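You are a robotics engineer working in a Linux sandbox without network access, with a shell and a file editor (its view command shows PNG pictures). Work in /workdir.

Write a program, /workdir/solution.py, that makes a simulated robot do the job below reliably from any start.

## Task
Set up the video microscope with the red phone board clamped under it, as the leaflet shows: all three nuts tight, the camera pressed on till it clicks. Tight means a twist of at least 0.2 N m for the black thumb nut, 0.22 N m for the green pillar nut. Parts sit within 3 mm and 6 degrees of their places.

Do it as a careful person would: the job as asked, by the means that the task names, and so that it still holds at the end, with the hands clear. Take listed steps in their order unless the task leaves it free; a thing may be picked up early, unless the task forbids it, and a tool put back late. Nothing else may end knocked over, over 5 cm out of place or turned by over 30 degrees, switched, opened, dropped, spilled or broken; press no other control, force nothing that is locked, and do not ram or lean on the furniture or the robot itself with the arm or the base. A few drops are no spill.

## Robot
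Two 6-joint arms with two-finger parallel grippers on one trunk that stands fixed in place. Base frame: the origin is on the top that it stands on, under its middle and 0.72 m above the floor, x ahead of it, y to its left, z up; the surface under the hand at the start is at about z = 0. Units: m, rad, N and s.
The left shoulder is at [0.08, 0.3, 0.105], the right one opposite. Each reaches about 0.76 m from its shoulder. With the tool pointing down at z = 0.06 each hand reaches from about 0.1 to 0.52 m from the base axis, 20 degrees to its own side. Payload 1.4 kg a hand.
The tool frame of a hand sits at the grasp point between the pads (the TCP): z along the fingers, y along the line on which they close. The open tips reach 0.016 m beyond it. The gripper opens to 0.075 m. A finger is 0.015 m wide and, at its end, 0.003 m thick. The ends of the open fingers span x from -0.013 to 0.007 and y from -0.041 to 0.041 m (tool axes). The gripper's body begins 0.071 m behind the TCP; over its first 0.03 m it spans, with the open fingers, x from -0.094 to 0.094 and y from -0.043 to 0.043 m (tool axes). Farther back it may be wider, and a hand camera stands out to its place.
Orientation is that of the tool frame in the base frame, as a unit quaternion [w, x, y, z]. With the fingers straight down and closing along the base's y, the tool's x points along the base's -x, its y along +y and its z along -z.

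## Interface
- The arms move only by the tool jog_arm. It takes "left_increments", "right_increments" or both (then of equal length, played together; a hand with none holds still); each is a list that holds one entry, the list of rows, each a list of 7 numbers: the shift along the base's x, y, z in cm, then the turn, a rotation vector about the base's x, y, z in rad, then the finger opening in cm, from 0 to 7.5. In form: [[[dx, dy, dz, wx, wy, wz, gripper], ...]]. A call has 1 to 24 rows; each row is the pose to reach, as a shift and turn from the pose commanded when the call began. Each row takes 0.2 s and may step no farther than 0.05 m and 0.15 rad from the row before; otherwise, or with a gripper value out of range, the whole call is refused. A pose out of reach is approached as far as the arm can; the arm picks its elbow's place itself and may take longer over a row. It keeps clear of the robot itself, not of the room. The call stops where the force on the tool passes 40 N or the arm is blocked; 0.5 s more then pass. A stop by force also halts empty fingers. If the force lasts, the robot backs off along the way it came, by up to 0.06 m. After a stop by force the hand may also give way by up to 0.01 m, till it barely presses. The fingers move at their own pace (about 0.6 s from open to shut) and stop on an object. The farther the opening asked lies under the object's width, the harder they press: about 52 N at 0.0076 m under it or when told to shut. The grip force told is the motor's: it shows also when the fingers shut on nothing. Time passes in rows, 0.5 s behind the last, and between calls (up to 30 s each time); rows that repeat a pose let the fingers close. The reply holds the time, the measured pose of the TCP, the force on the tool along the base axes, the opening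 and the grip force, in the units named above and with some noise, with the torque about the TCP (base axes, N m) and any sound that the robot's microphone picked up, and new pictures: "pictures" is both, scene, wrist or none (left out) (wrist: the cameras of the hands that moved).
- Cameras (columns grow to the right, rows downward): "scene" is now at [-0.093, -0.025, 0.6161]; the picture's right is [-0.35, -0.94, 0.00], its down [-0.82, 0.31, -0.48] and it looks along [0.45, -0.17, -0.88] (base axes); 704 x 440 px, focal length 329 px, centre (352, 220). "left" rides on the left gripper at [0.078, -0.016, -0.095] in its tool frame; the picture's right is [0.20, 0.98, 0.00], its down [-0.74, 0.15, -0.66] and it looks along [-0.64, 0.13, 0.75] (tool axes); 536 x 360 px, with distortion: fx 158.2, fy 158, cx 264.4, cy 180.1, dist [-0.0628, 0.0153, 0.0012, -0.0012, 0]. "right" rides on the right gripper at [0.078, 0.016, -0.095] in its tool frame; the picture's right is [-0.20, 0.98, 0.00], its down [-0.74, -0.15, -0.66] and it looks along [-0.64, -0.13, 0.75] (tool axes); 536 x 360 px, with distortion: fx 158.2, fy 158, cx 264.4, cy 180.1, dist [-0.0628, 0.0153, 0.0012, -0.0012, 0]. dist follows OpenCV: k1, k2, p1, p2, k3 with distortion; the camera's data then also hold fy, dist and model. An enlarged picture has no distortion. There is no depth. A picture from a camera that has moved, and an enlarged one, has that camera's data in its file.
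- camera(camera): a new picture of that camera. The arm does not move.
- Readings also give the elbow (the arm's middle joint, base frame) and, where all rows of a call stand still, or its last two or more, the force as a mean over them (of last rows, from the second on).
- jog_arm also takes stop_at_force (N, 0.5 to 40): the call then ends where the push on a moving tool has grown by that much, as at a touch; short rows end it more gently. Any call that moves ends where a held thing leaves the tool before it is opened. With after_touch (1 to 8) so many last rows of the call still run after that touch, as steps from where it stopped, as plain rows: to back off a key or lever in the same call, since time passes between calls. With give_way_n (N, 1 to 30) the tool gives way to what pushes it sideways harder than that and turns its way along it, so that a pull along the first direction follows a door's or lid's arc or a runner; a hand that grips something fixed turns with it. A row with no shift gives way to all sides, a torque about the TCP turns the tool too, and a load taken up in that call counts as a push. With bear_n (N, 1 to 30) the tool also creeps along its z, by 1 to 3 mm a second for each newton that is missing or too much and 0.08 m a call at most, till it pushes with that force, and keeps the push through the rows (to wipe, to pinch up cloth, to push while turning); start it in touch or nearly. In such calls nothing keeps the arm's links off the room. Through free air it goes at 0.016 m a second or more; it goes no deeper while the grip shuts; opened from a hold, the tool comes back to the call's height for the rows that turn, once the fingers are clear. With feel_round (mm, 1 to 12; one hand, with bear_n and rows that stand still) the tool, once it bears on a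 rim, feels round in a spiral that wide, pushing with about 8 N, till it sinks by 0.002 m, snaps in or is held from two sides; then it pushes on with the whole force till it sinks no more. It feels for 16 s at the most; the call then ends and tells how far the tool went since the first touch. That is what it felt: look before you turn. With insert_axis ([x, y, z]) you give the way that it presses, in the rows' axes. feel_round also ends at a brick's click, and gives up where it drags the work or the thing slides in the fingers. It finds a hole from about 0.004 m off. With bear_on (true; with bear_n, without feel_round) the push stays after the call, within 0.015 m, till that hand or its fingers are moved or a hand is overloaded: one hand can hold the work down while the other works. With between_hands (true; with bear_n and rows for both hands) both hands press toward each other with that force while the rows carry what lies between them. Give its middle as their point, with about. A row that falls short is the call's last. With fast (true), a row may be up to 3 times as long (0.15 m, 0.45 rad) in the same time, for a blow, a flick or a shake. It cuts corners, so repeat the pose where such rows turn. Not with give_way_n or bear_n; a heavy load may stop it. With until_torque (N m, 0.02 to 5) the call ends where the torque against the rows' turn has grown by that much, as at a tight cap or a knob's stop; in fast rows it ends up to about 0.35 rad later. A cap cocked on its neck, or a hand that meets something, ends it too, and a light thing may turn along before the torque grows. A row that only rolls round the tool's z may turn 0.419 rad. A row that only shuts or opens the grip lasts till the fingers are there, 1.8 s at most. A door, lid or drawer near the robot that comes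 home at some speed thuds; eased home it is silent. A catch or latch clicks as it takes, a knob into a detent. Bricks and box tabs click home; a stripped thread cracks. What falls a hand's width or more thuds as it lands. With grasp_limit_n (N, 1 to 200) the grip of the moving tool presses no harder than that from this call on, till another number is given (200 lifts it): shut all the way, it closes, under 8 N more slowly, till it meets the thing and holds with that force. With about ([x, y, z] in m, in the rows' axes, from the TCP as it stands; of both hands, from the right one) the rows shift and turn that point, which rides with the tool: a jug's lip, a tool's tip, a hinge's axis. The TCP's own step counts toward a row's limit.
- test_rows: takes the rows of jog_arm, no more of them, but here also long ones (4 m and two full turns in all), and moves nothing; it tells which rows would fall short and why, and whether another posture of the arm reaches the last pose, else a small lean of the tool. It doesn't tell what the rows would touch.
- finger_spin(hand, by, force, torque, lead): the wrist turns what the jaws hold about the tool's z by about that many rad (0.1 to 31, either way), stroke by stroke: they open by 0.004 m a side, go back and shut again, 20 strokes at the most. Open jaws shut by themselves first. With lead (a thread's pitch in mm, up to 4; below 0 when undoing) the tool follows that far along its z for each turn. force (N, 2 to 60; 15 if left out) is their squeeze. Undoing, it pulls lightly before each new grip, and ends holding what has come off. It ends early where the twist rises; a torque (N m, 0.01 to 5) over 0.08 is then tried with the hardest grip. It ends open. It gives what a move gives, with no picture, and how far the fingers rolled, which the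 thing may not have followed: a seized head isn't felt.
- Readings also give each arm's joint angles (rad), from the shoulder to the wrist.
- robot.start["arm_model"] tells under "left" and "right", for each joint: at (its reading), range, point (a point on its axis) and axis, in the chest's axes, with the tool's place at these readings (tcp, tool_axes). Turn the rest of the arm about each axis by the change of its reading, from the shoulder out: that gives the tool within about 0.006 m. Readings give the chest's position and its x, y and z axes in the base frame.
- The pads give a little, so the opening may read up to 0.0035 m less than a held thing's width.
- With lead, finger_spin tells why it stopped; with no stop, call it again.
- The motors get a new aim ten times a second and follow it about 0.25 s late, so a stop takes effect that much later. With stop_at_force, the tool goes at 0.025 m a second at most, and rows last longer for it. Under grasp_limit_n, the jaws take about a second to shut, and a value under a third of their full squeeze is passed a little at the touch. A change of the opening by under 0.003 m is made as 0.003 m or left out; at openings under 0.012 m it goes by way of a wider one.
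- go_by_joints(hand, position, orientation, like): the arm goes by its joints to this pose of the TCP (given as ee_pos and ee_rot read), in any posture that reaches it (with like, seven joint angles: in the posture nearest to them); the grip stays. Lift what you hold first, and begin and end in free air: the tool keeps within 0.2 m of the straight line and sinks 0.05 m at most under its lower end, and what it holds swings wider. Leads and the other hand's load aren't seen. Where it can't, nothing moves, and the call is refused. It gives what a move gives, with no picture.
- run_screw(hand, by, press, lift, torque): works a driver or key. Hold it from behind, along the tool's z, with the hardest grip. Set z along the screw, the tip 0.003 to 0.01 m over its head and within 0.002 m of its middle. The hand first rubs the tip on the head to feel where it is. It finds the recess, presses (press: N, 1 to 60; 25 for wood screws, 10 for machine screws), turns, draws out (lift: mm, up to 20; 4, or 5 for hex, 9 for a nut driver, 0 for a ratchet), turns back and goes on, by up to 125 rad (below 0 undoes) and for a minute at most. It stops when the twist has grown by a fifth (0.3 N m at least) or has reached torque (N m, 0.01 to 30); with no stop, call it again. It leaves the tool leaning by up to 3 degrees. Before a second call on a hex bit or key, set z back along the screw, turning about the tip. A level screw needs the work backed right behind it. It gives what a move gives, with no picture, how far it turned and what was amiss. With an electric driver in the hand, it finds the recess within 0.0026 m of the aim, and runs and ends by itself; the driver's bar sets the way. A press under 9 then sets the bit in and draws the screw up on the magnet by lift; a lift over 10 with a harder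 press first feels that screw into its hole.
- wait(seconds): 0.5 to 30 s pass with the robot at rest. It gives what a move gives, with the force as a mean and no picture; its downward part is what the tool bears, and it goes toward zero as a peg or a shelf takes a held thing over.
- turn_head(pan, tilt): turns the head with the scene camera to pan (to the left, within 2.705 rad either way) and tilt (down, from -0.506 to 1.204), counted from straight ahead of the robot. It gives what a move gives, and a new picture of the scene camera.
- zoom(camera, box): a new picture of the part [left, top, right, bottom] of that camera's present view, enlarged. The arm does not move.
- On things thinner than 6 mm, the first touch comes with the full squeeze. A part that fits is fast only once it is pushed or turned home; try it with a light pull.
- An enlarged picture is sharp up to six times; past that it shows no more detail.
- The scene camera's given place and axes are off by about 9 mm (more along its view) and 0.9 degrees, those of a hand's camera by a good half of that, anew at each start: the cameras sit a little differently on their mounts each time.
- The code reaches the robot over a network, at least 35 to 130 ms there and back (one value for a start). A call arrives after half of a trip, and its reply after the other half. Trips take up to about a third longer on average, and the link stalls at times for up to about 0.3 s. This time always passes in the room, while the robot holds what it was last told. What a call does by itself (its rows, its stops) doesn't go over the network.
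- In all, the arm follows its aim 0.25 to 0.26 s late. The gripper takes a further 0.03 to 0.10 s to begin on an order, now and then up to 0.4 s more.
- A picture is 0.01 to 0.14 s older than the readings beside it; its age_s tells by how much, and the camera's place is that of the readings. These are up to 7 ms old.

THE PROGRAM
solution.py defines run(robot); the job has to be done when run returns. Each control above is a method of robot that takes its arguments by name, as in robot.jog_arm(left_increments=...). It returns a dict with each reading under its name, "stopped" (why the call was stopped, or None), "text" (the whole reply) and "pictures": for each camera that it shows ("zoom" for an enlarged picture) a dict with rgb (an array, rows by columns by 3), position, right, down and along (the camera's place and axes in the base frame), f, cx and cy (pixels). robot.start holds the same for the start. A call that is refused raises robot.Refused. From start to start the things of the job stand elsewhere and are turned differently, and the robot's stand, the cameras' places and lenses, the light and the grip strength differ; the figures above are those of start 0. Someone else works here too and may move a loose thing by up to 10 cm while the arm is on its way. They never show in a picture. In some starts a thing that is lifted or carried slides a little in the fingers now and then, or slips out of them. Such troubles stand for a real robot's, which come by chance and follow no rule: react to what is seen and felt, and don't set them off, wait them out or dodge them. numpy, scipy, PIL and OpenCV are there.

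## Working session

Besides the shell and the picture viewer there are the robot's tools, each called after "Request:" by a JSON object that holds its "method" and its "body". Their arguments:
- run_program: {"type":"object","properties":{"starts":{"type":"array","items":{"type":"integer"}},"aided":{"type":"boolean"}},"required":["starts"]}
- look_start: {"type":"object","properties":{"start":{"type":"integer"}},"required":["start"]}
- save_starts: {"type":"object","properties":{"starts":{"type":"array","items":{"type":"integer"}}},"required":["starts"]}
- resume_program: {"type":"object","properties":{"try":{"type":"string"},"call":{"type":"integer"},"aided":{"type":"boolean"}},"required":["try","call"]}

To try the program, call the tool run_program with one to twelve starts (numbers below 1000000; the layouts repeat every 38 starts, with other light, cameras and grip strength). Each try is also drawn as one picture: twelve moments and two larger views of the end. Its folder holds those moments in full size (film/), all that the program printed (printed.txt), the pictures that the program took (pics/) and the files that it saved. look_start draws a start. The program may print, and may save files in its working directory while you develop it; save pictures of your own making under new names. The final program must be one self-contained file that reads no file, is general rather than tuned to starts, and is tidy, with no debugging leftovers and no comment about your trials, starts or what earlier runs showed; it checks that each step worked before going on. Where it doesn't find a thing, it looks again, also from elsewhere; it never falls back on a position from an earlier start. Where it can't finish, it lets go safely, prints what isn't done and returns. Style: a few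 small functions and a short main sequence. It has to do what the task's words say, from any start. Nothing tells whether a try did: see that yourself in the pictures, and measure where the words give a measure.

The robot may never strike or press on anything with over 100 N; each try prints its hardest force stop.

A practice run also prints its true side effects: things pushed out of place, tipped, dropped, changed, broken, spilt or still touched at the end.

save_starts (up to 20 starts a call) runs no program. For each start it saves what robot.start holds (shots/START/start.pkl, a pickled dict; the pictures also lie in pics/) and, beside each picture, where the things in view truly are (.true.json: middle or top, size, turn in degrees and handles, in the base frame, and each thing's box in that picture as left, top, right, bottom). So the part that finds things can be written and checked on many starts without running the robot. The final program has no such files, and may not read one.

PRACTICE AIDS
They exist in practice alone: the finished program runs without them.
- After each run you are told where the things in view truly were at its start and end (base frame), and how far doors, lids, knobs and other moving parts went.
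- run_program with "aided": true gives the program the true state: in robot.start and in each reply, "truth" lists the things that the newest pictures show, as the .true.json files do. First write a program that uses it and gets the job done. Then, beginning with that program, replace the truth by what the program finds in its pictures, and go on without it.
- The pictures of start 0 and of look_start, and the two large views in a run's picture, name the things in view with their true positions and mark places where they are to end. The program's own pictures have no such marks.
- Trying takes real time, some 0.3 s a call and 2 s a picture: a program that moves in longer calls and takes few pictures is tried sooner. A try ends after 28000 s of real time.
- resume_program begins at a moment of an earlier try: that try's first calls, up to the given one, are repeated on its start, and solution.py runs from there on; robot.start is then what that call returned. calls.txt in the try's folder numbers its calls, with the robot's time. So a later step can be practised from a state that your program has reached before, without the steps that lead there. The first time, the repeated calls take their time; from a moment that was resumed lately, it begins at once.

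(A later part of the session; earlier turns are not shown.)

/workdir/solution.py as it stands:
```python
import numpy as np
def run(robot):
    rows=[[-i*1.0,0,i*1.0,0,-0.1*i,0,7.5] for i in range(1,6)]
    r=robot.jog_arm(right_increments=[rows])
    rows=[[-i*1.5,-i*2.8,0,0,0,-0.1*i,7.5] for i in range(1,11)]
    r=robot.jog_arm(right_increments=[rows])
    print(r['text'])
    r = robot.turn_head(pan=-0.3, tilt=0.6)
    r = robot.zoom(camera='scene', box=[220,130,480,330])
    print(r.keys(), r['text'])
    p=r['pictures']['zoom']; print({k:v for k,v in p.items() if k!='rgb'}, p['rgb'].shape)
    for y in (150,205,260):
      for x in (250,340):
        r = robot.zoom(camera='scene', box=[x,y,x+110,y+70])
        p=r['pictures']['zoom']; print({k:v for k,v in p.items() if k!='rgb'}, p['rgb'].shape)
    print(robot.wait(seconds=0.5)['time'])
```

View /workdir/leaf.png

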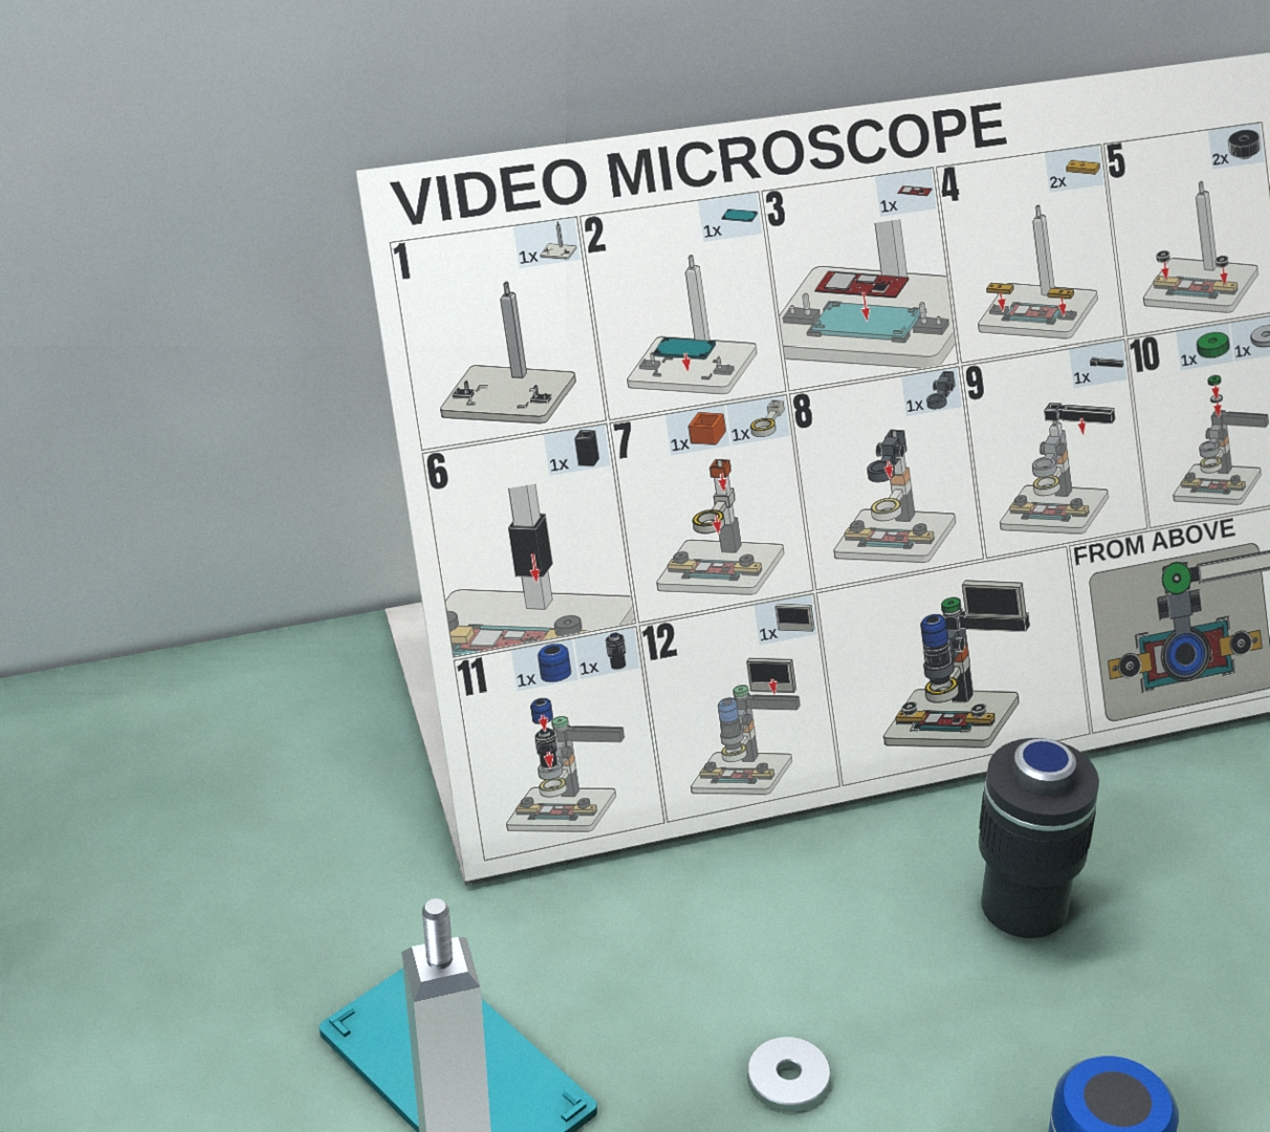

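```bash
cd /workdir; python3 -c "
import cv2, numpy as np, glob, json, pickle
ims=[]
for s in range(20):
    d=pickle.load(open(f'shots/{s}/start.pkl','rb'))
    im=d['pictures']['scene']['rgb'][:,:,::-1].copy()
    cv2.putText(im,str(s),(10,30),0,1,(0,255,255),2)
    ims.append(im)
    print(s, d['head pan, tilt'], d['left_ee_pos'], d['right_ee_pos'], d['chest position'], d['pictures']['scene']['position'], d['pictures']['scene']['f'], d['pictures']['left']['f'])
for k in range(0,20,6):
    g=ims[k:k+6]
    while len(g)<6: g.append(ims[0]*0)
    cv2.imwrite(f'lay{k//6}.png', np.vstack([np.hstack(g[i:i+2]) for i in (0,2,4)]))
import collections
T=collections.defaultdict(list)
for s in range(20):
    seen={}
    for c in ('scene','left','right'):
        for t in json.load(open(f'shots/{s}/pics/000_{c}.true.json'))['things']:
            seen[(t['name'],tuple(t['centre']))]=t
    for t in seen.values(): T[t['name']].append((s,t['centre'],t['yaw'],t['size']))
for n,v in T.items():
    print(n, v[0][3]); print('   ', ' '.join(f'{s}:({c[0]:.2f},{c[1]:.2f},{y:.0f})' for s,c,y,z in v))
"
```

```text
0 [-0.358, 1.066] [0.3977, 0.2967, 0.1123] [0.3991, -0.2965, 0.1186] [0.0001, 0.0001, 0.1049] [-0.093  -0.025   0.6161] 328.8 158.2
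1 [-0.744, 0.946] [0.399, 0.2964, 0.112] [0.3983, -0.2967, 0.1189] [0.0, -0.0, 0.105] [-0.1009 -0.0545  0.6253] 360.4 158.2
2 [-0.524, 1.126] [0.398, 0.2961, 0.1206] [0.3951, -0.2965, 0.1219] [0.0, 0.0002, 0.1048] [-0.1021 -0.0334  0.612 ] 271.6 158.2
3 [-0.319, 0.941] [0.3981, 0.2964, 0.1088] [0.3985, -0.2963, 0.1189] [-0.0, 0.0001, 0.1051] [-0.0833 -0.0254  0.6257] 307.3 158.2
4 [-0.358, 0.976] [0.3981, 0.2967, 0.1124] [0.3983, -0.2968, 0.1193] [-0.0002, 0.0001, 0.105] [-0.0867 -0.0274  0.6229] 334.2 158.2
5 [-0.485, 1.094] [0.3988, 0.2962, 0.1072] [0.3984, -0.2961, 0.1191] [-0.0001, -0.0, 0.105] [-0.0987 -0.0324  0.6141] 355.3 158.2
6 [-0.386, 1.063] [0.3975, 0.296, 0.1123] [0.3982, -0.2967, 0.1191] [-0.0, -0.0, 0.105] [-0.0935 -0.027   0.6163] 313.0 158.2
7 [-0.33, 0.974] [0.3975, 0.2963, 0.1124] [0.3989, -0.296, 0.1189] [-0.0001, -0.0001, 0.1049] [-0.0858 -0.0255  0.623 ] 311.7 158.2
8 [-0.115, 0.906] [0.3984, 0.2962, 0.1138] [0.3975, -0.2965, 0.1204] [0.0002, 0.0, 0.1049] [-0.0775 -0.0096  0.6285] 363.9 158.2
9 [-0.353, 1.019] [0.3984, 0.2968, 0.1261] [0.3979, -0.2962, 0.1267] [0.0, 0.0, 0.1051] [-0.0895 -0.026   0.6196] 266.8 158.2
10 [-0.281, 1.073] [0.3977, 0.2966, 0.1101] [0.3984, -0.2965, 0.1169] [-0.0001, -0.0001, 0.1048] [-0.0918 -0.0197  0.6156] 360.1 158.2
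11 [-0.068, 0.976] [0.3987, 0.2958, 0.099] [0.3987, -0.2972, 0.1212] [0.0, -0.0001, 0.1049] [-0.0819 -0.0053  0.6229] 291.7 158.2
12 [0.03, 1.016] [0.3979, 0.2965, 0.1122] [0.3988, -0.2968, 0.1189] [-0.0002, 0.0, 0.1051] [-0.0847  0.0023  0.6198] 338.9 158.2
13 [-0.232, 0.946] [0.3986, 0.2959, 0.1124] [0.3991, -0.2968, 0.1186] [0.0, 0.0002, 0.105] [-0.0818 -0.0185  0.6252] 357.9 158.2
14 [-0.157, 0.901] [0.3989, 0.2964, 0.1117] [0.3992, -0.2969, 0.1188] [0.0001, -0.0, 0.1048] [-0.0776 -0.0131  0.629 ] 269.5 158.2
15 [-0.255, 1.145] [0.3949, 0.2965, 0.1113] [0.3987, -0.2964, 0.1165] [-0.0, 0.0001, 0.105] [-0.0969 -0.0163  0.6107] 322.2 158.2
16 [0.03, 0.942] [0.3975, 0.2966, 0.1123] [0.3987, -0.2965, 0.119] [0.0001, 0.0001, 0.1049] [-0.0793  0.0025  0.6256] 300.9 158.2
17 [-0.398, 1.007] [0.3979, 0.2968, 0.1104] [0.398, -0.2966, 0.1168] [-0.0, -0.0002, 0.105] [-0.0899 -0.0295  0.6205] 296.4 158.2
18 [-0.147, 0.923] [0.3976, 0.2968, 0.1122] [0.3988, -0.2964, 0.119] [-0.0001, -0.0001, 0.105] [-0.079  -0.0119  0.627 ] 282.4 158.2
19 [0.129, 0.997] [0.3981, 0.2957, 0.1067] [0.4008, -0.2966, 0.1164] [-0.0002, 0.0001, 0.105] [-0.0838  0.0098  0.6212] 344.1 158.2
teal board cradle [0.104, 0.056, 0.007]
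    0:(0.46,-0.10,-153) 1:(0.45,-0.40,-176) 2:(0.43,0.07,-80) 3:(0.15,0.15,60) 4:(0.31,0.17,91) 5:(0.15,0.08,-55) 6:(0.45,-0.11,111) 7:(0.12,-0.12,74) 8:(0.43,-0.02,82) 9:(0.47,-0.01,-37) 10:(0.12,-0.08,-55) 11:(0.21,0.21,144) 12:(0.66,0.11,5) 13:(0.56,0.25,49) 14:(0.16,0.07,179) 15:(0.25,0.27,-91) 16:(0.15,0.11,-127) 17:(0.26,0.11,-91) 18:(0.19,0.10,101) 19:(0.20,0.35,-108)
red phone board [0.092, 0.04, 0.003]
    0:(0.35,0.08,-87) 1:(0.32,-0.17,-110) 2:(0.34,0.08,-88) 3:(0.44,0.11,-100) 4:(0.33,0.05,-87) 5:(0.29,0.02,-102) 6:(0.40,0.11,-98) 7:(0.36,0.03,-75) 8:(0.34,0.11,-93) 9:(0.31,0.14,-61) 10:(0.30,0.09,-110) 11:(0.32,0.22,-106) 12:(0.29,0.22,-114) 13:(0.34,0.09,-59) 14:(0.38,0.11,-95) 15:(0.34,0.21,-82) 16:(0.38,0.28,-94) 17:(0.39,0.12,-110) 18:(0.29,0.09,-108) 19:(0.33,0.31,-72)
gold board clamp [0.049, 0.02, 0.008]
    0:(0.45,0.06,-140) 0:(0.41,0.17,-5) 1:(0.13,-0.10,113) 1:(0.33,-0.02,-34) 2:(0.26,0.05,66) 2:(0.24,0.15,92) 3:(0.16,-0.04,15) 3:(0.17,0.04,-80) 4:(0.47,0.14,-64) 4:(0.43,-0.03,-18) 5:(0.34,0.18,18) 5:(0.27,0.16,65) 6:(0.28,0.25,11) 6:(0.67,0.08,-62) 7:(0.13,-0.02,-63) 7:(0.20,-0.03,-6) 8:(0.61,0.16,170) 8:(0.21,0.11,-48) 9:(0.33,0.27,118) 9:(0.21,0.06,48) 10:(0.31,0.25,97) 10:(0.53,0.27,-93) 11:(0.38,0.35,-84) 11:(0.15,0.02,-178) 12:(0.36,0.28,104) 12:(0.56,0.22,95) 13:(0.46,0.04,168) 13:(0.49,0.15,79) 14:(0.42,0.23,46) 14:(0.14,0.16,150) 15:(0.59,0.23,-178) 15:(0.12,0.04,-8) 16:(0.27,0.28,142) 16:(0.17,0.46,5) 17:(0.15,0.01,28) 17:(0.11,0.12,64) 18:(0.36,0.24,-169) 18:(0.52,0.14,51) 19:(0.13,0.46,102) 19:(0.43,0.24,-21)
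long black spacer [0.03, 0.03, 0.055]
    0:(0.27,0.13,99) 1:(0.66,-0.17,71) 2:(0.17,0.20,-18) 3:(0.30,0.23,-64) 4:(0.18,-0.09,-23) 5:(0.36,-0.04,-120) 6:(0.49,0.19,-161) 7:(0.45,0.02,-26) 8:(0.41,0.08,127) 9:(0.07,0.16,148) 10:(0.37,0.26,119) 11:(0.40,-0.13,-132) 12:(0.18,0.22,127) 13:(0.27,0.20,-8) 14:(0.48,-0.20,154) 15:(0.54,0.13,-33) 16:(0.18,0.32,-179) 17:(0.17,-0.15,24) 18:(0.08,0.13,53) 19:(0.53,0.06,6)
short orange spacer [0.03, 0.03, 0.02]
    0:(0.06,0.13,-96) 1:(0.52,-0.24,152) 2:(0.43,-0.09,176) 3:(0.46,0.25,-35) 4:(0.64,-0.03,63) 5:(-0.01,-0.19,-55) 6:(0.42,0.25,-81) 7:(0.23,0.04,128) 8:(0.49,-0.19,-159) 9:(0.59,0.03,42) 10:(0.44,0.06,114) 11:(0.28,0.34,-103) 12:(0.22,0.31,16) 13:(0.56,-0.06,0) 14:(0.54,0.07,109) 15:(0.54,0.36,8) 16:(0.55,0.20,-7) 17:(0.22,0.25,42) 18:(0.30,0.19,28) 19:(0.46,0.19,122)
white ring lamp [0.058, 0.127, 0.022]
    0:(0.13,-0.10,176) 1:(0.40,-0.54,-88) 2:(0.39,-0.52,-158) 3:(0.31,-0.23,-90) 4:(0.26,-0.28,-88) 5:(0.28,-0.35,-93) 6:(0.31,-0.23,-90) 7:(0.47,-0.23,-13) 8:(0.36,-0.24,-87) 9:(0.46,-0.22,-3) 10:(0.39,-0.42,-170) 11:(0.60,0.09,148) 12:(0.48,0.07,-153) 13:(0.25,-0.27,126) 14:(0.46,-0.09,-23) 15:(0.19,-0.38,-54) 16:(0.32,-0.09,134) 17:(0.26,-0.27,-81) 18:(0.33,-0.25,-90) 19:(0.36,-0.10,-164)
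grey focus arm [0.052, 0.124, 0.04]
    0:(0.20,-0.23,-90) 1:(0.29,-0.64,-89) 2:(0.23,-0.34,-142) 3:(0.43,-0.44,99) 4:(0.33,-0.38,-109) 5:(0.11,-0.44,-66) 6:(0.34,-0.35,25) 7:(0.32,-0.35,-69) 8:(0.28,-0.32,-87) 9:(0.26,-0.32,-82) 10:(0.24,-0.36,8) 11:(0.14,-0.14,-43) 12:(0.24,-0.18,61) 13:(0.36,-0.39,-90) 14:(0.13,-0.06,14) 15:(0.35,-0.20,-124) 16:(0.47,-0.24,-91) 17:(0.44,-0.15,17) 18:(0.31,-0.34,-96) 19:(0.37,-0.34,53)
black zoom lens [0.044, 0.044, 0.086]
    0:(0.47,-0.35,-148) 1:(0.25,-0.71,54) 2:(0.60,-0.02,-57) 3:(0.35,-0.32,166) 4:(0.44,-0.33,2) 5:(0.24,-0.49,-62) 6:(0.48,-0.47,1) 7:(0.46,-0.39,160) 8:(0.53,-0.07,147) 9:(0.36,-0.41,23) 10:(0.22,-0.25,47) 11:(0.46,-0.05,102) 12:(0.42,-0.24,103) 13:(0.10,-0.15,4) 14:(0.31,-0.30,-103) 15:(0.47,-0.02,-127) 16:(0.44,0.16,146) 17:(0.31,-0.51,136) 18:(0.47,-0.18,158) 19:(0.56,0.20,162)
black monitor bracket [0.158, 0.03, 0.024]
    0:(0.21,-0.36,-4) 1:(0.13,-0.46,78) 2:(0.18,-0.50,-52) 3:(0.22,-0.42,-51) 4:(0.23,-0.55,-73) 5:(0.05,-0.56,-177) 6:(0.18,-0.48,22) 7:(0.17,-0.45,-17) 8:(0.33,-0.43,-169) 9:(0.24,-0.50,-89) 10:(0.22,-0.50,6) 11:(0.32,-0.40,19) 12:(0.27,-0.28,2) 13:(0.20,-0.45,178) 14:(0.29,-0.42,-157) 15:(0.34,-0.35,97) 16:(0.26,-0.25,175) 17:(0.22,-0.43,-8) 18:(0.21,-0.41,1) 19:(0.22,-0.16,39)
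thick silver washer [0.032, 0.032, 0.005]
    0:(0.42,-0.22,121) 1:(0.32,-0.76,152) 2:(0.35,-0.37,11) 3:(0.13,-0.24,-83) 4:(0.56,-0.06,-140) 5:(0.39,-0.23,-61) 6:(0.42,-0.01,-108) 7:(0.16,-0.28,-14) 8:(0.60,0.09,43) 9:(0.36,-0.25,118) 10:(0.43,-0.07,-150) 11:(0.17,-0.28,-156) 12:(0.44,-0.06,17) 13:(0.44,-0.11,-14) 14:(0.10,-0.17,66) 15:(0.18,-0.12,-19) 16:(0.52,0.12,13) 17:(0.48,0.05,-2) 18:(0.41,0.06,44) 19:(0.17,0.06,152)
small white monitor [0.11, 0.014, 0.078]
    0:(0.53,0.14,-81) 1:(0.42,-0.18,-92) 2:(0.53,0.10,-98) 3:(0.56,0.02,-120) 4:(0.51,0.04,-109) 5:(0.42,0.06,-51) 6:(0.52,0.07,-106) 7:(0.60,-0.11,-68) 8:(0.53,0.10,-95) 9:(0.53,0.12,-61) 10:(0.56,0.08,-102) 11:(0.50,0.23,-99) 12:(0.47,0.22,-109) 13:(0.57,0.05,-55) 14:(0.45,0.13,-92) 15:(0.45,0.14,-93) 16:(0.47,0.32,-75) 17:(0.60,0.04,-118) 18:(0.58,-0.01,-90) 19:(0.47,0.39,-98)
black thumb nut [0.026, 0.026, 0.015]
    0:(0.20,0.08,-40) 0:(0.11,0.12,57) 1:(0.10,-0.19,118) 1:(0.23,-0.18,-85) 2:(0.59,0.13,-84) 2:(0.52,-0.04,-174) 3:(0.46,-0.01,-79) 3:(0.59,-0.09,-147) 4:(0.45,0.23,60) 4:(0.40,0.25,-3) 5:(0.35,-0.17,-51) 5:(0.00,-0.08,157) 6:(0.29,0.20,168) 6:(0.58,0.11,-118) 7:(0.50,-0.09,45) 7:(0.38,0.19,-174) 8:(0.14,0.15,176) 8:(0.38,0.23,109) 9:(0.42,0.11,2) 9:(0.05,0.10,-128) 10:(0.39,0.16,-117) 10:(0.07,0.11,4) 11:(0.58,0.28,-53) 11:(0.43,0.18,42) 12:(0.09,0.01,119) 12:(0.12,0.11,158) 13:(0.49,0.09,83) 13:(0.20,0.25,9) 14:(0.59,0.04,-158) 14:(0.42,0.01,-160) 15:(0.51,0.19,174) 15:(0.40,0.21,114) 16:(0.28,0.38,-18) 16:(0.36,0.38,48) 17:(0.57,0.17,54) 17:(0.46,-0.02,-19) 18:(0.55,0.22,112) 18:(0.49,-0.00,174) 19:(0.27,0.45,70) 19:(0.56,0.30,41)
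blue microscope camera [0.044, 0.044, 0.04]
    0:(0.35,-0.32,-67) 1:(0.40,-0.76,-95) 2:(0.59,-0.15,60) 3:(0.47,-0.10,-22) 4:(0.48,-0.20,-158) 5:(0.39,-0.47,-133) 6:(0.44,-0.30,-179) 7:(0.47,-0.50,159) 8:(0.41,-0.35,-76) 9:(0.41,-0.49,25) 10:(0.60,-0.03,167) 11:(0.47,0.04,-94) 12:(0.36,-0.40,117) 13:(0.43,-0.31,-1) 14:(0.39,-0.28,23) 15:(0.49,-0.13,156) 16:(0.18,-0.05,-105) 17:(0.48,-0.28,-169) 18:(0.22,-0.48,-81) 19:(0.46,0.09,30)
red thumb nut [0.03, 0.03, 0.015]
    0:(0.39,0.34,-90)
green pillar nut [0.034, 0.034, 0.015]
    1:(0.41,-0.64,118) 2:(0.44,-0.19,7) 3:(0.43,-0.31,-133) 4:(0.44,-0.46,154) 5:(0.28,-0.61,27) 6:(0.43,-0.23,138) 7:(0.26,-0.55,-15) 8:(0.42,-0.15,108) 9:(0.18,-0.23,-100) 10:(0.43,-0.13,-37) 11:(0.39,-0.23,-174) 12:(0.58,-0.02,115) 13:(0.43,-0.21,1) 14:(0.32,-0.22,148) 15:(0.07,-0.14,-19) 16:(0.49,0.05,1) 17:(0.34,-0.40,-53) 18:(0.45,-0.06,125) 19:(0.26,-0.28,96)
```

View /workdir/lay0.png

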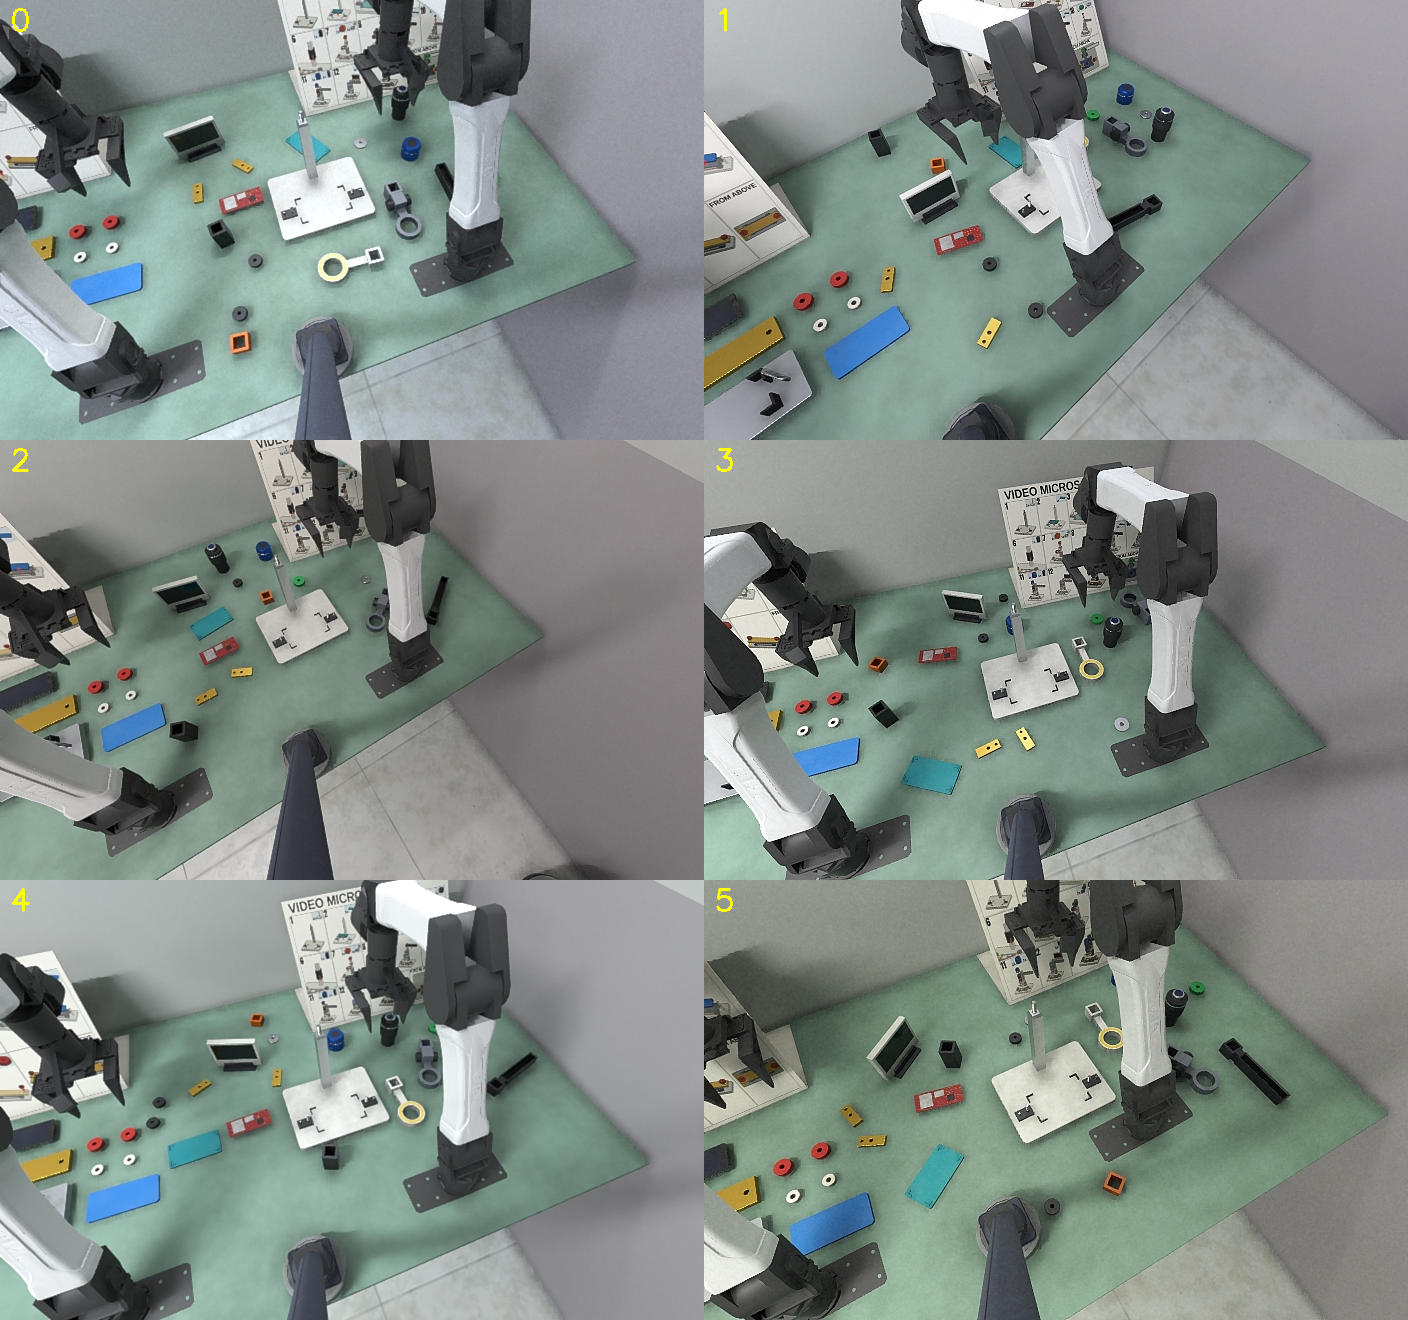

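View /workdir/lay1.png

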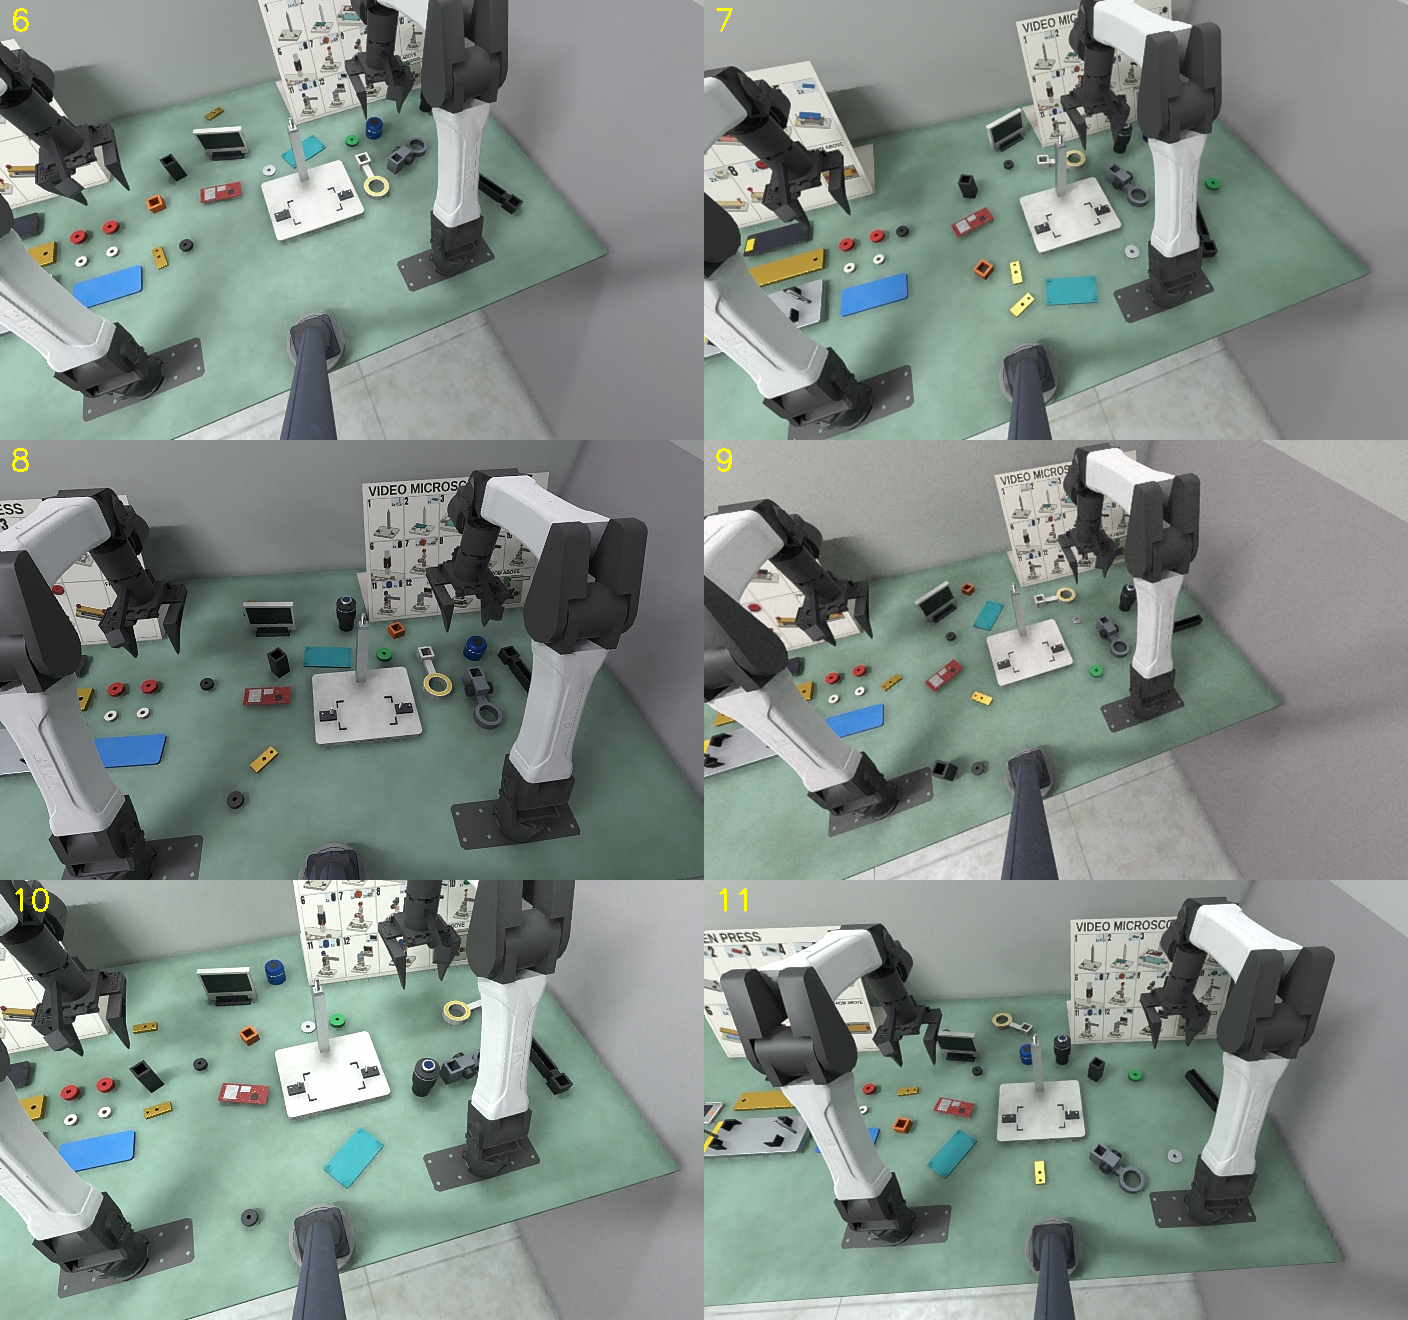

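```bash
cd /workdir; rm -f lay*.png; mkdir -p dev; cat > dev/kin0.py <<'EOF'
import numpy as np, math
from scipy.spatial.transform import Rotation
SIDE={'left':1,'right':-1}
L_UP,L_FORE,FORE_BEND,L_WRIST,L_HAND,X_HAND=0.264,0.2522,0.2405,0.074,0.1663,0.044
Q_LO=np.array([-2.583,-1.535,0.035,-1.535,-1.535,-2.059]); Q_HI=np.array([3.019,2.059,3.054,1.535,1.535,2.059])
def rot(v): return Rotation.from_rotvec(v).as_matrix()
def rotvec(R): return Rotation.from_matrix(R).as_rotvec()
def rx(a): c,s=math.cos(a),math.sin(a); return np.array([[1,0,0],[0,c,-s],[0,s,c]])
def ry(a): c,s=math.cos(a),math.sin(a); return np.array([[c,0,s],[0,1,0],[-s,0,c]])
def rz(a): c,s=math.cos(a),math.sin(a); return np.array([[c,-s,0],[s,c,0],[0,0,1]])
def pose(R=None,p=(0,0,0)):
    T=np.eye(4); T[:3,3]=p
    if R is not None: T[:3,:3]=R
    return T
def inv(T): return pose(T[:3,:3].T,-T[:3,:3].T@T[:3,3])
def joints(hand,r):
    q=r[hand+'_joint angles']; s=-SIDE[hand]
    return np.array([s*q[0],q[1],q[3],q[4],s*(q[5]-math.pi/2),s*q[6]])
def fk(hand,q):
    R=rz(q[0]); p=np.array([0.06,0.3*SIDE[hand],0.105])+R[:,0]*0.02
    p=p+R@ry(q[1])[:,2]*L_UP+R@ry(q[1]+q[2]-FORE_BEND)[:,2]*L_FORE
    R=R@ry(q[1]+q[2]+q[3]); p=p+R[:,2]*L_WRIST
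    R=R@rx(q[4])@rz(q[5])
    return pose(R,p+R@[X_HAND,0,L_HAND])
def ik(hand,T):
    R=T[:3,:3]; w=T[:3,3]-R@[X_HAND,0,L_HAND]-[0.06,0.3*SIDE[hand],0.105]
    q1=math.atan2(w[1],w[0]); M=rz(-q1)@R
    pitch=math.atan2(M[0,2],M[2,2])%(2*math.pi); q5=-math.asin(M[1,2]); q6=math.atan2(M[1,0],M[1,1])
    a=math.hypot(w[0],w[1])-0.02-L_WRIST*math.sin(pitch); b=w[2]-L_WRIST*math.cos(pitch)
    c=(a*a+b*b-L_UP**2-L_FORE**2)/(2*L_UP*L_FORE)
    if abs(c)>1: return None
    e=math.acos(c); q2=math.atan2(a,b)-math.atan2(L_FORE*math.sin(e),L_UP+L_FORE*c); q3=e+FORE_BEND
    return np.array([q1,q2,q3,pitch-q2-q3,q5,q6])
def read_pose(hand,r):
    w,x,y,z=r[hand+'_ee_rot']
    return pose(Rotation.from_quat([x,y,z,w]).as_matrix(),r[hand+'_ee_pos'])
def tool(p,yaw=0,tilt=0):
    return pose(rz(yaw)@ry(math.pi-tilt),p)
class Arm0:
    def __init__(s,robot,hand):
        s.robot,s.hand=robot,hand; s.r=robot.start; s.cmd=read_pose(hand,s.r); s.g=7.5
    def path(s,Ts,g=None,**kw):
        if g is not None: s.g=g
        for i in range(0,len(Ts),24):
            rows=[list(100*(T[:3,3]-s.cmd[:3,3]))+list(rotvec(T[:3,:3]@s.cmd[:3,:3].T))+[s.g] for T in Ts[i:i+24]]
            s.r=s.robot.jog_arm(**{s.hand+'_increments':[[[float(v) for v in r] for r in rows]]},**kw)
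            s.cmd=Ts[i:i+24][-1]
            if s.r['stopped'] or 'reach' in s.r['text']: print('!!',s.r['stopped'],[l for l in s.r['text'].split('\n') if 'reach' in l])
        return s.r
    def line(s,T,g=None,step=0.03,**kw):
        A=s.cmd; v=rotvec(T[:3,:3]@A[:3,:3].T); d=T[:3,3]-A[:3,3]
        n=max(1,math.ceil(np.linalg.norm(d)/step),math.ceil(np.linalg.norm(v)/0.12))
        return s.path([pose(rot(v*k/n)@A[:3,:3],A[:3,3]+d*k/n) for k in range(1,n+1)],g,**kw)
    def jmove(s,T,g=None,**kw):
        a=ik(s.hand,s.cmd); b=ik(s.hand,T)
        assert b is not None and (b>Q_LO).all() and (b<Q_HI).all(), b
        n=1
        while True:
            Ts=[fk(s.hand,a+(b-a)*k/n) for k in range(n+1)]
            if all(np.linalg.norm(P[:3,3]-Q[:3,3])<0.04 and np.linalg.norm(rotvec(P[:3,:3]@Q[:3,:3].T))<0.13 for P,Q in zip(Ts,Ts[1:])): break
            n+=1
        return s.path(Ts[1:],g,**kw)
    def err(s):
        T=read_pose(s.hand,s.r); return np.round(1000*(T[:3,3]-s.cmd[:3,3]),1),np.round(np.degrees(rotvec(T[:3,:3]@s.cmd[:3,:3].T)),2)
def cam_of(p): return np.array([p['right'],p['down'],p['along']]).T,np.array(p['position'])
def pix(p,X):
    R,c=cam_of(p); v=(np.asarray(X)-c)@R; x,y=v[0]/v[2],v[1]/v[2]
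    if 'dist' in p:
        k1,k2,p1,p2,k3=p['dist']; r2=x*x+y*y; k=1+k1*r2+k2*r2*r2
        x,y=x*k+2*p1*x*y+p2*(r2+2*x*x),y*k+p1*(r2+2*y*y)+2*p2*x*y
    return p['f']*x+p['cx'],p.get('fy',p['f'])*y+p['cy']
def zoom_at(robot,cam,p,X,k):
    u,v=pix(p,X); H,W=p['rgb'].shape[:2]; w,h=W/k,H/k
    l=min(max(u-w/2,0),W-w); t=min(max(v-h/2,0),H-h)
    return robot.zoom(camera=cam,box=[int(l),int(t),int(l+w),int(t+h)])['pictures']['zoom']
EOF
python3 - <<'EOF'
import sys; sys.path.insert(0,'dev')
from kin0 import *
import pickle
np.set_printoptions(precision=4,suppress=True,linewidth=150)
for s in (0,5,11):
    d=pickle.load(open(f'shots/{s}/start.pkl','rb'))
    for h in SIDE:
        q=joints(h,d); T=fk(h,q); U=read_pose(h,d)
        print(T[:3,3]-U[:3,3], rotvec(T[:3,:3]@U[:3,:3].T), ik(h,T)-q)
r={'right_joint angles':[-1.094, -0.134, 0.0, 1.791, 1.04, 1.487, -0.115],'right_ee_pos':[0.2043, -0.5611, 0.17],'right_ee_rot':[0.205, 0.45, 0.864, -0.092]}
q=joints('right',r);T=fk('right',q);U=read_pose('right',r);print(T[:3,3]-U[:3,3], rotvec(T[:3,:3]@U[:3,:3].T), ik('right',T)-q)
EOF
cat dev/kin0.py > solution.py; cat >> solution.py <<'EOF'
def run(robot):
    R=Arm0(robot,'right'); L=Arm0(robot,'left')
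    R.jmove(tool([0.40,-0.33,0.25],0,0.6)); print(R.err())
    R.jmove(tool([0.20,-0.55,0.25],-1.1,0.6)); print(R.err())
    L.jmove(tool([0.40,0.33,0.25],0,0.6)); print(L.err())
    L.jmove(tool([0.25,0.53,0.25],0.9,0.6)); print(L.err())
    r=robot.turn_head(pan=-0.15,tilt=0.95); p=r['pictures']['scene']
    seen=set()
    for X in ([0.27,-0.08,0.02],[0.27,-0.03,0.02],[0.27,-0.15,0.02],[0.33,-0.09,0.13],[0.459,-0.101,0],[0.354,0.078,0],[0.43,0.11,0],[0.24,0.11,0.02],[0.08,0.13,0],[0.134,-0.095,0],[0.205,-0.234,0.02],[0.207,-0.359,0.01],[0.532,0.14,0.04],[0.41,-0.3,0.03]):
        zoom_at(robot,'scene',p,X,6)
    r=robot.turn_head(pan=-0.4,tilt=0.6); p=r['pictures']['scene']
    for X in ([0.6,-0.45,0.05],[0.6,-0.3,0.05],[0.65,-0.45,0.15],[0.65,-0.3,0.15]):
        zoom_at(robot,'scene',p,X,6)
EOF
```

```text
[ 0.0003  0.0004 -0.0001] [-0.0007 -0.0006  0.002 ] [-0. -0.  0. -0.  0. -0.]
[0.0001 0.0001 0.0002] [-0.0014 -0.0006  0.001 ] [ 0. -0.  0. -0. -0.  0.]
[-0.0002  0.0002 -0.0002] [ 0.0012  0.0014 -0.002 ] [-0.  0. -0.  0.  0. -0.]
[ 0.0001 -0.0002 -0.0003] [ 0.0006  0.0005 -0.0001] [ 0. -0.  0. -0. -0.  0.]
[0.0001 0.0001 0.0001] [-0.0007  0.0005  0.0001] [-0. -0.  0. -0.  0. -0.]
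[ 0.0004 -0.0002  0.0001] [-0.0003 -0.0016 -0.    ] [-0. -0.  0. -0.  0. -0.]
[ 0.0002  0.0006 -0.0002] [0.0013 0.0007 0.0004] [0. 0. 0. 0. 0. 0.]
```

Request:
{"method": "run_program", "body": {"starts": [0], "aided": true}}

```text
start 0: the program ran to its end; ended at 12 s after 24 calls; force stops 0; side effects: none; picture: runs/005_start0/film.png
truly, at the start (base frame, m): teal board cradle middle [0.459, -0.101, 0.004], turned -153.0 degrees; red phone board middle [0.354, 0.078, 0.01], turned -87.0 degrees; gold board clamp middle [0.449, 0.059, 0.004], turned -140.0 degrees; gold board clamp middle [0.407, 0.166, 0.004], turned -5.0 degrees; long black spacer middle [0.272, 0.127, 0.028], turned 99.0 degrees; short orange spacer middle [0.06, 0.132, 0.01], turned -96.0 degrees; white ring lamp middle [0.134, -0.095, 0.011], turned 176.0 degrees; grey focus arm middle [0.205, -0.234, 0.02], turned -90.0 degrees; black zoom lens middle [0.475, -0.346, 0.043], turned -148.0 degrees; black monitor bracket middle [0.207, -0.359, 0.012], turned -4.0 degrees; thick silver washer middle [0.421, -0.223, 0.003], turned 121.0 degrees; small white monitor middle [0.532, 0.14, 0.043], turned -81.0 degrees; black thumb nut middle [0.202, 0.078, 0.008], turned -40.0 degrees; black thumb nut middle [0.11, 0.125, 0.008], turned 57.0 degrees; blue microscope camera middle [0.35, -0.321, 0.02], turned -67.0 degrees; red thumb nut middle [0.39, 0.345, 0.008], turned -90.0 degrees
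truly, at the end (base frame, m): teal board cradle middle [0.459, -0.101, 0.004], turned -153.0 degrees; red phone board middle [0.354, 0.078, 0.01], turned -87.0 degrees; gold board clamp middle [0.449, 0.059, 0.004], turned -140.0 degrees; gold board clamp middle [0.407, 0.166, 0.004], turned -5.0 degrees; long black spacer middle [0.272, 0.127, 0.028], turned 99.0 degrees; grey focus arm middle [0.205, -0.234, 0.02], turned -90.0 degrees; black zoom lens middle [0.475, -0.346, 0.043], turned -148.0 degrees; black monitor bracket middle [0.207, -0.359, 0.012], turned -4.0 degrees; thick silver washer middle [0.421, -0.223, 0.003], turned 121.0 degrees; small white monitor middle [0.532, 0.14, 0.043], turned -81.0 degrees; blue microscope camera middle [0.35, -0.321, 0.02], turned -67.0 degrees; screen press middle [0.272, 0.56, 0.037], turned -90.0 degrees; gold pressure bar middle [0.375, 0.56, 0.005], turned -90.0 degrees; white collar middle [0.33, 0.405, 0.005], turned -90.0 degrees; blue press pad middle [0.253, 0.357, 0.003], turned -92.0 degrees; red thumb nut middle [0.39, 0.41, 0.008], turned -90.0 degrees
(array([0. , 1. , 0.8]), array([-0.08,  0.3 , -0.14]))
(array([ 0.8,  0.8, -0.1]), array([0.15, 0.  , 0.62]))
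(array([ 0.8, -0.1, -0.5]), array([-0.1 ,  0.41,  0.33]))
(array([1.5, 0.6, 0.2]), array([ 0.21, -0.38, -0.31]))
```

```bash
cd /workdir; cat > dev/mont.py <<'EOF'
import cv2, numpy as np, sys, glob
def mont(fs,cols,out,scale=1,label=True):
    ims=[]
    for f in fs:
        im=cv2.imread(f) if isinstance(f,str) else f
        if scale!=1: im=cv2.resize(im,None,fx=scale,fy=scale,interpolation=cv2.INTER_AREA if scale<1 else cv2.INTER_CUBIC)
        if label and isinstance(f,str): cv2.putText(im,f.split('/')[-1][:-4],(4,14),0,0.45,(0,0,255),1)
        ims.append(im)
    H=max(i.shape[0] for i in ims); W=max(i.shape[1] for i in ims)
    rows=-(-len(ims)//cols); big=np.zeros((rows*H,cols*W,3),np.uint8)
    for k,im in enumerate(ims): big[k//cols*H:k//cols*H+im.shape[0],k%cols*W:k%cols*W+im.shape[1]]=im
    cv2.imwrite(out,big)
if __name__=='__main__':
    mont(sys.argv[3:],int(sys.argv[1]),'/workdir/m.png',float(sys.argv[2]))
EOF
ls runs/005_start0/pics/*.png | tr '\n' ' '; cd runs/005_start0/pics; python3 /workdir/dev/mont.py 2 1 00[6-9]_zoom.png 01[01]_zoom.png; cp /workdir/m.png /workdir/m1.png;  python3 /workdir/dev/mont.py 2 1 01[2-9]_zoom.png;  cp /workdir/m.png /workdir/m2.png; python3 /workdir/dev/mont.py 2 1 02*_zoom.png
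```

```text
runs/005_start0/pics/000_left.png runs/005_start0/pics/000_right.png runs/005_start0/pics/000_scene.png runs/005_start0/pics/006_scene.png runs/005_start0/pics/007_zoom.png runs/005_start0/pics/008_zoom.png runs/005_start0/pics/009_zoom.png runs/005_start0/pics/010_zoom.png runs/005_start0/pics/011_zoom.png runs/005_start0/pics/012_zoom.png runs/005_start0/pics/013_zoom.png runs/005_start0/pics/014_zoom.png runs/005_start0/pics/015_zoom.png runs/005_start0/pics/016_zoom.png runs/005_start0/pics/017_zoom.png runs/005_start0/pics/018_zoom.png runs/005_start0/pics/019_zoom.png runs/005_start0/pics/020_zoom.png runs/005_start0/pics/021_scene.png runs/005_start0/pics/022_zoom.png runs/005_start0/pics/023_zoom.png runs/005_start0/pics/024_zoom.png runs/005_start0/pics/025_zoom.png 
```

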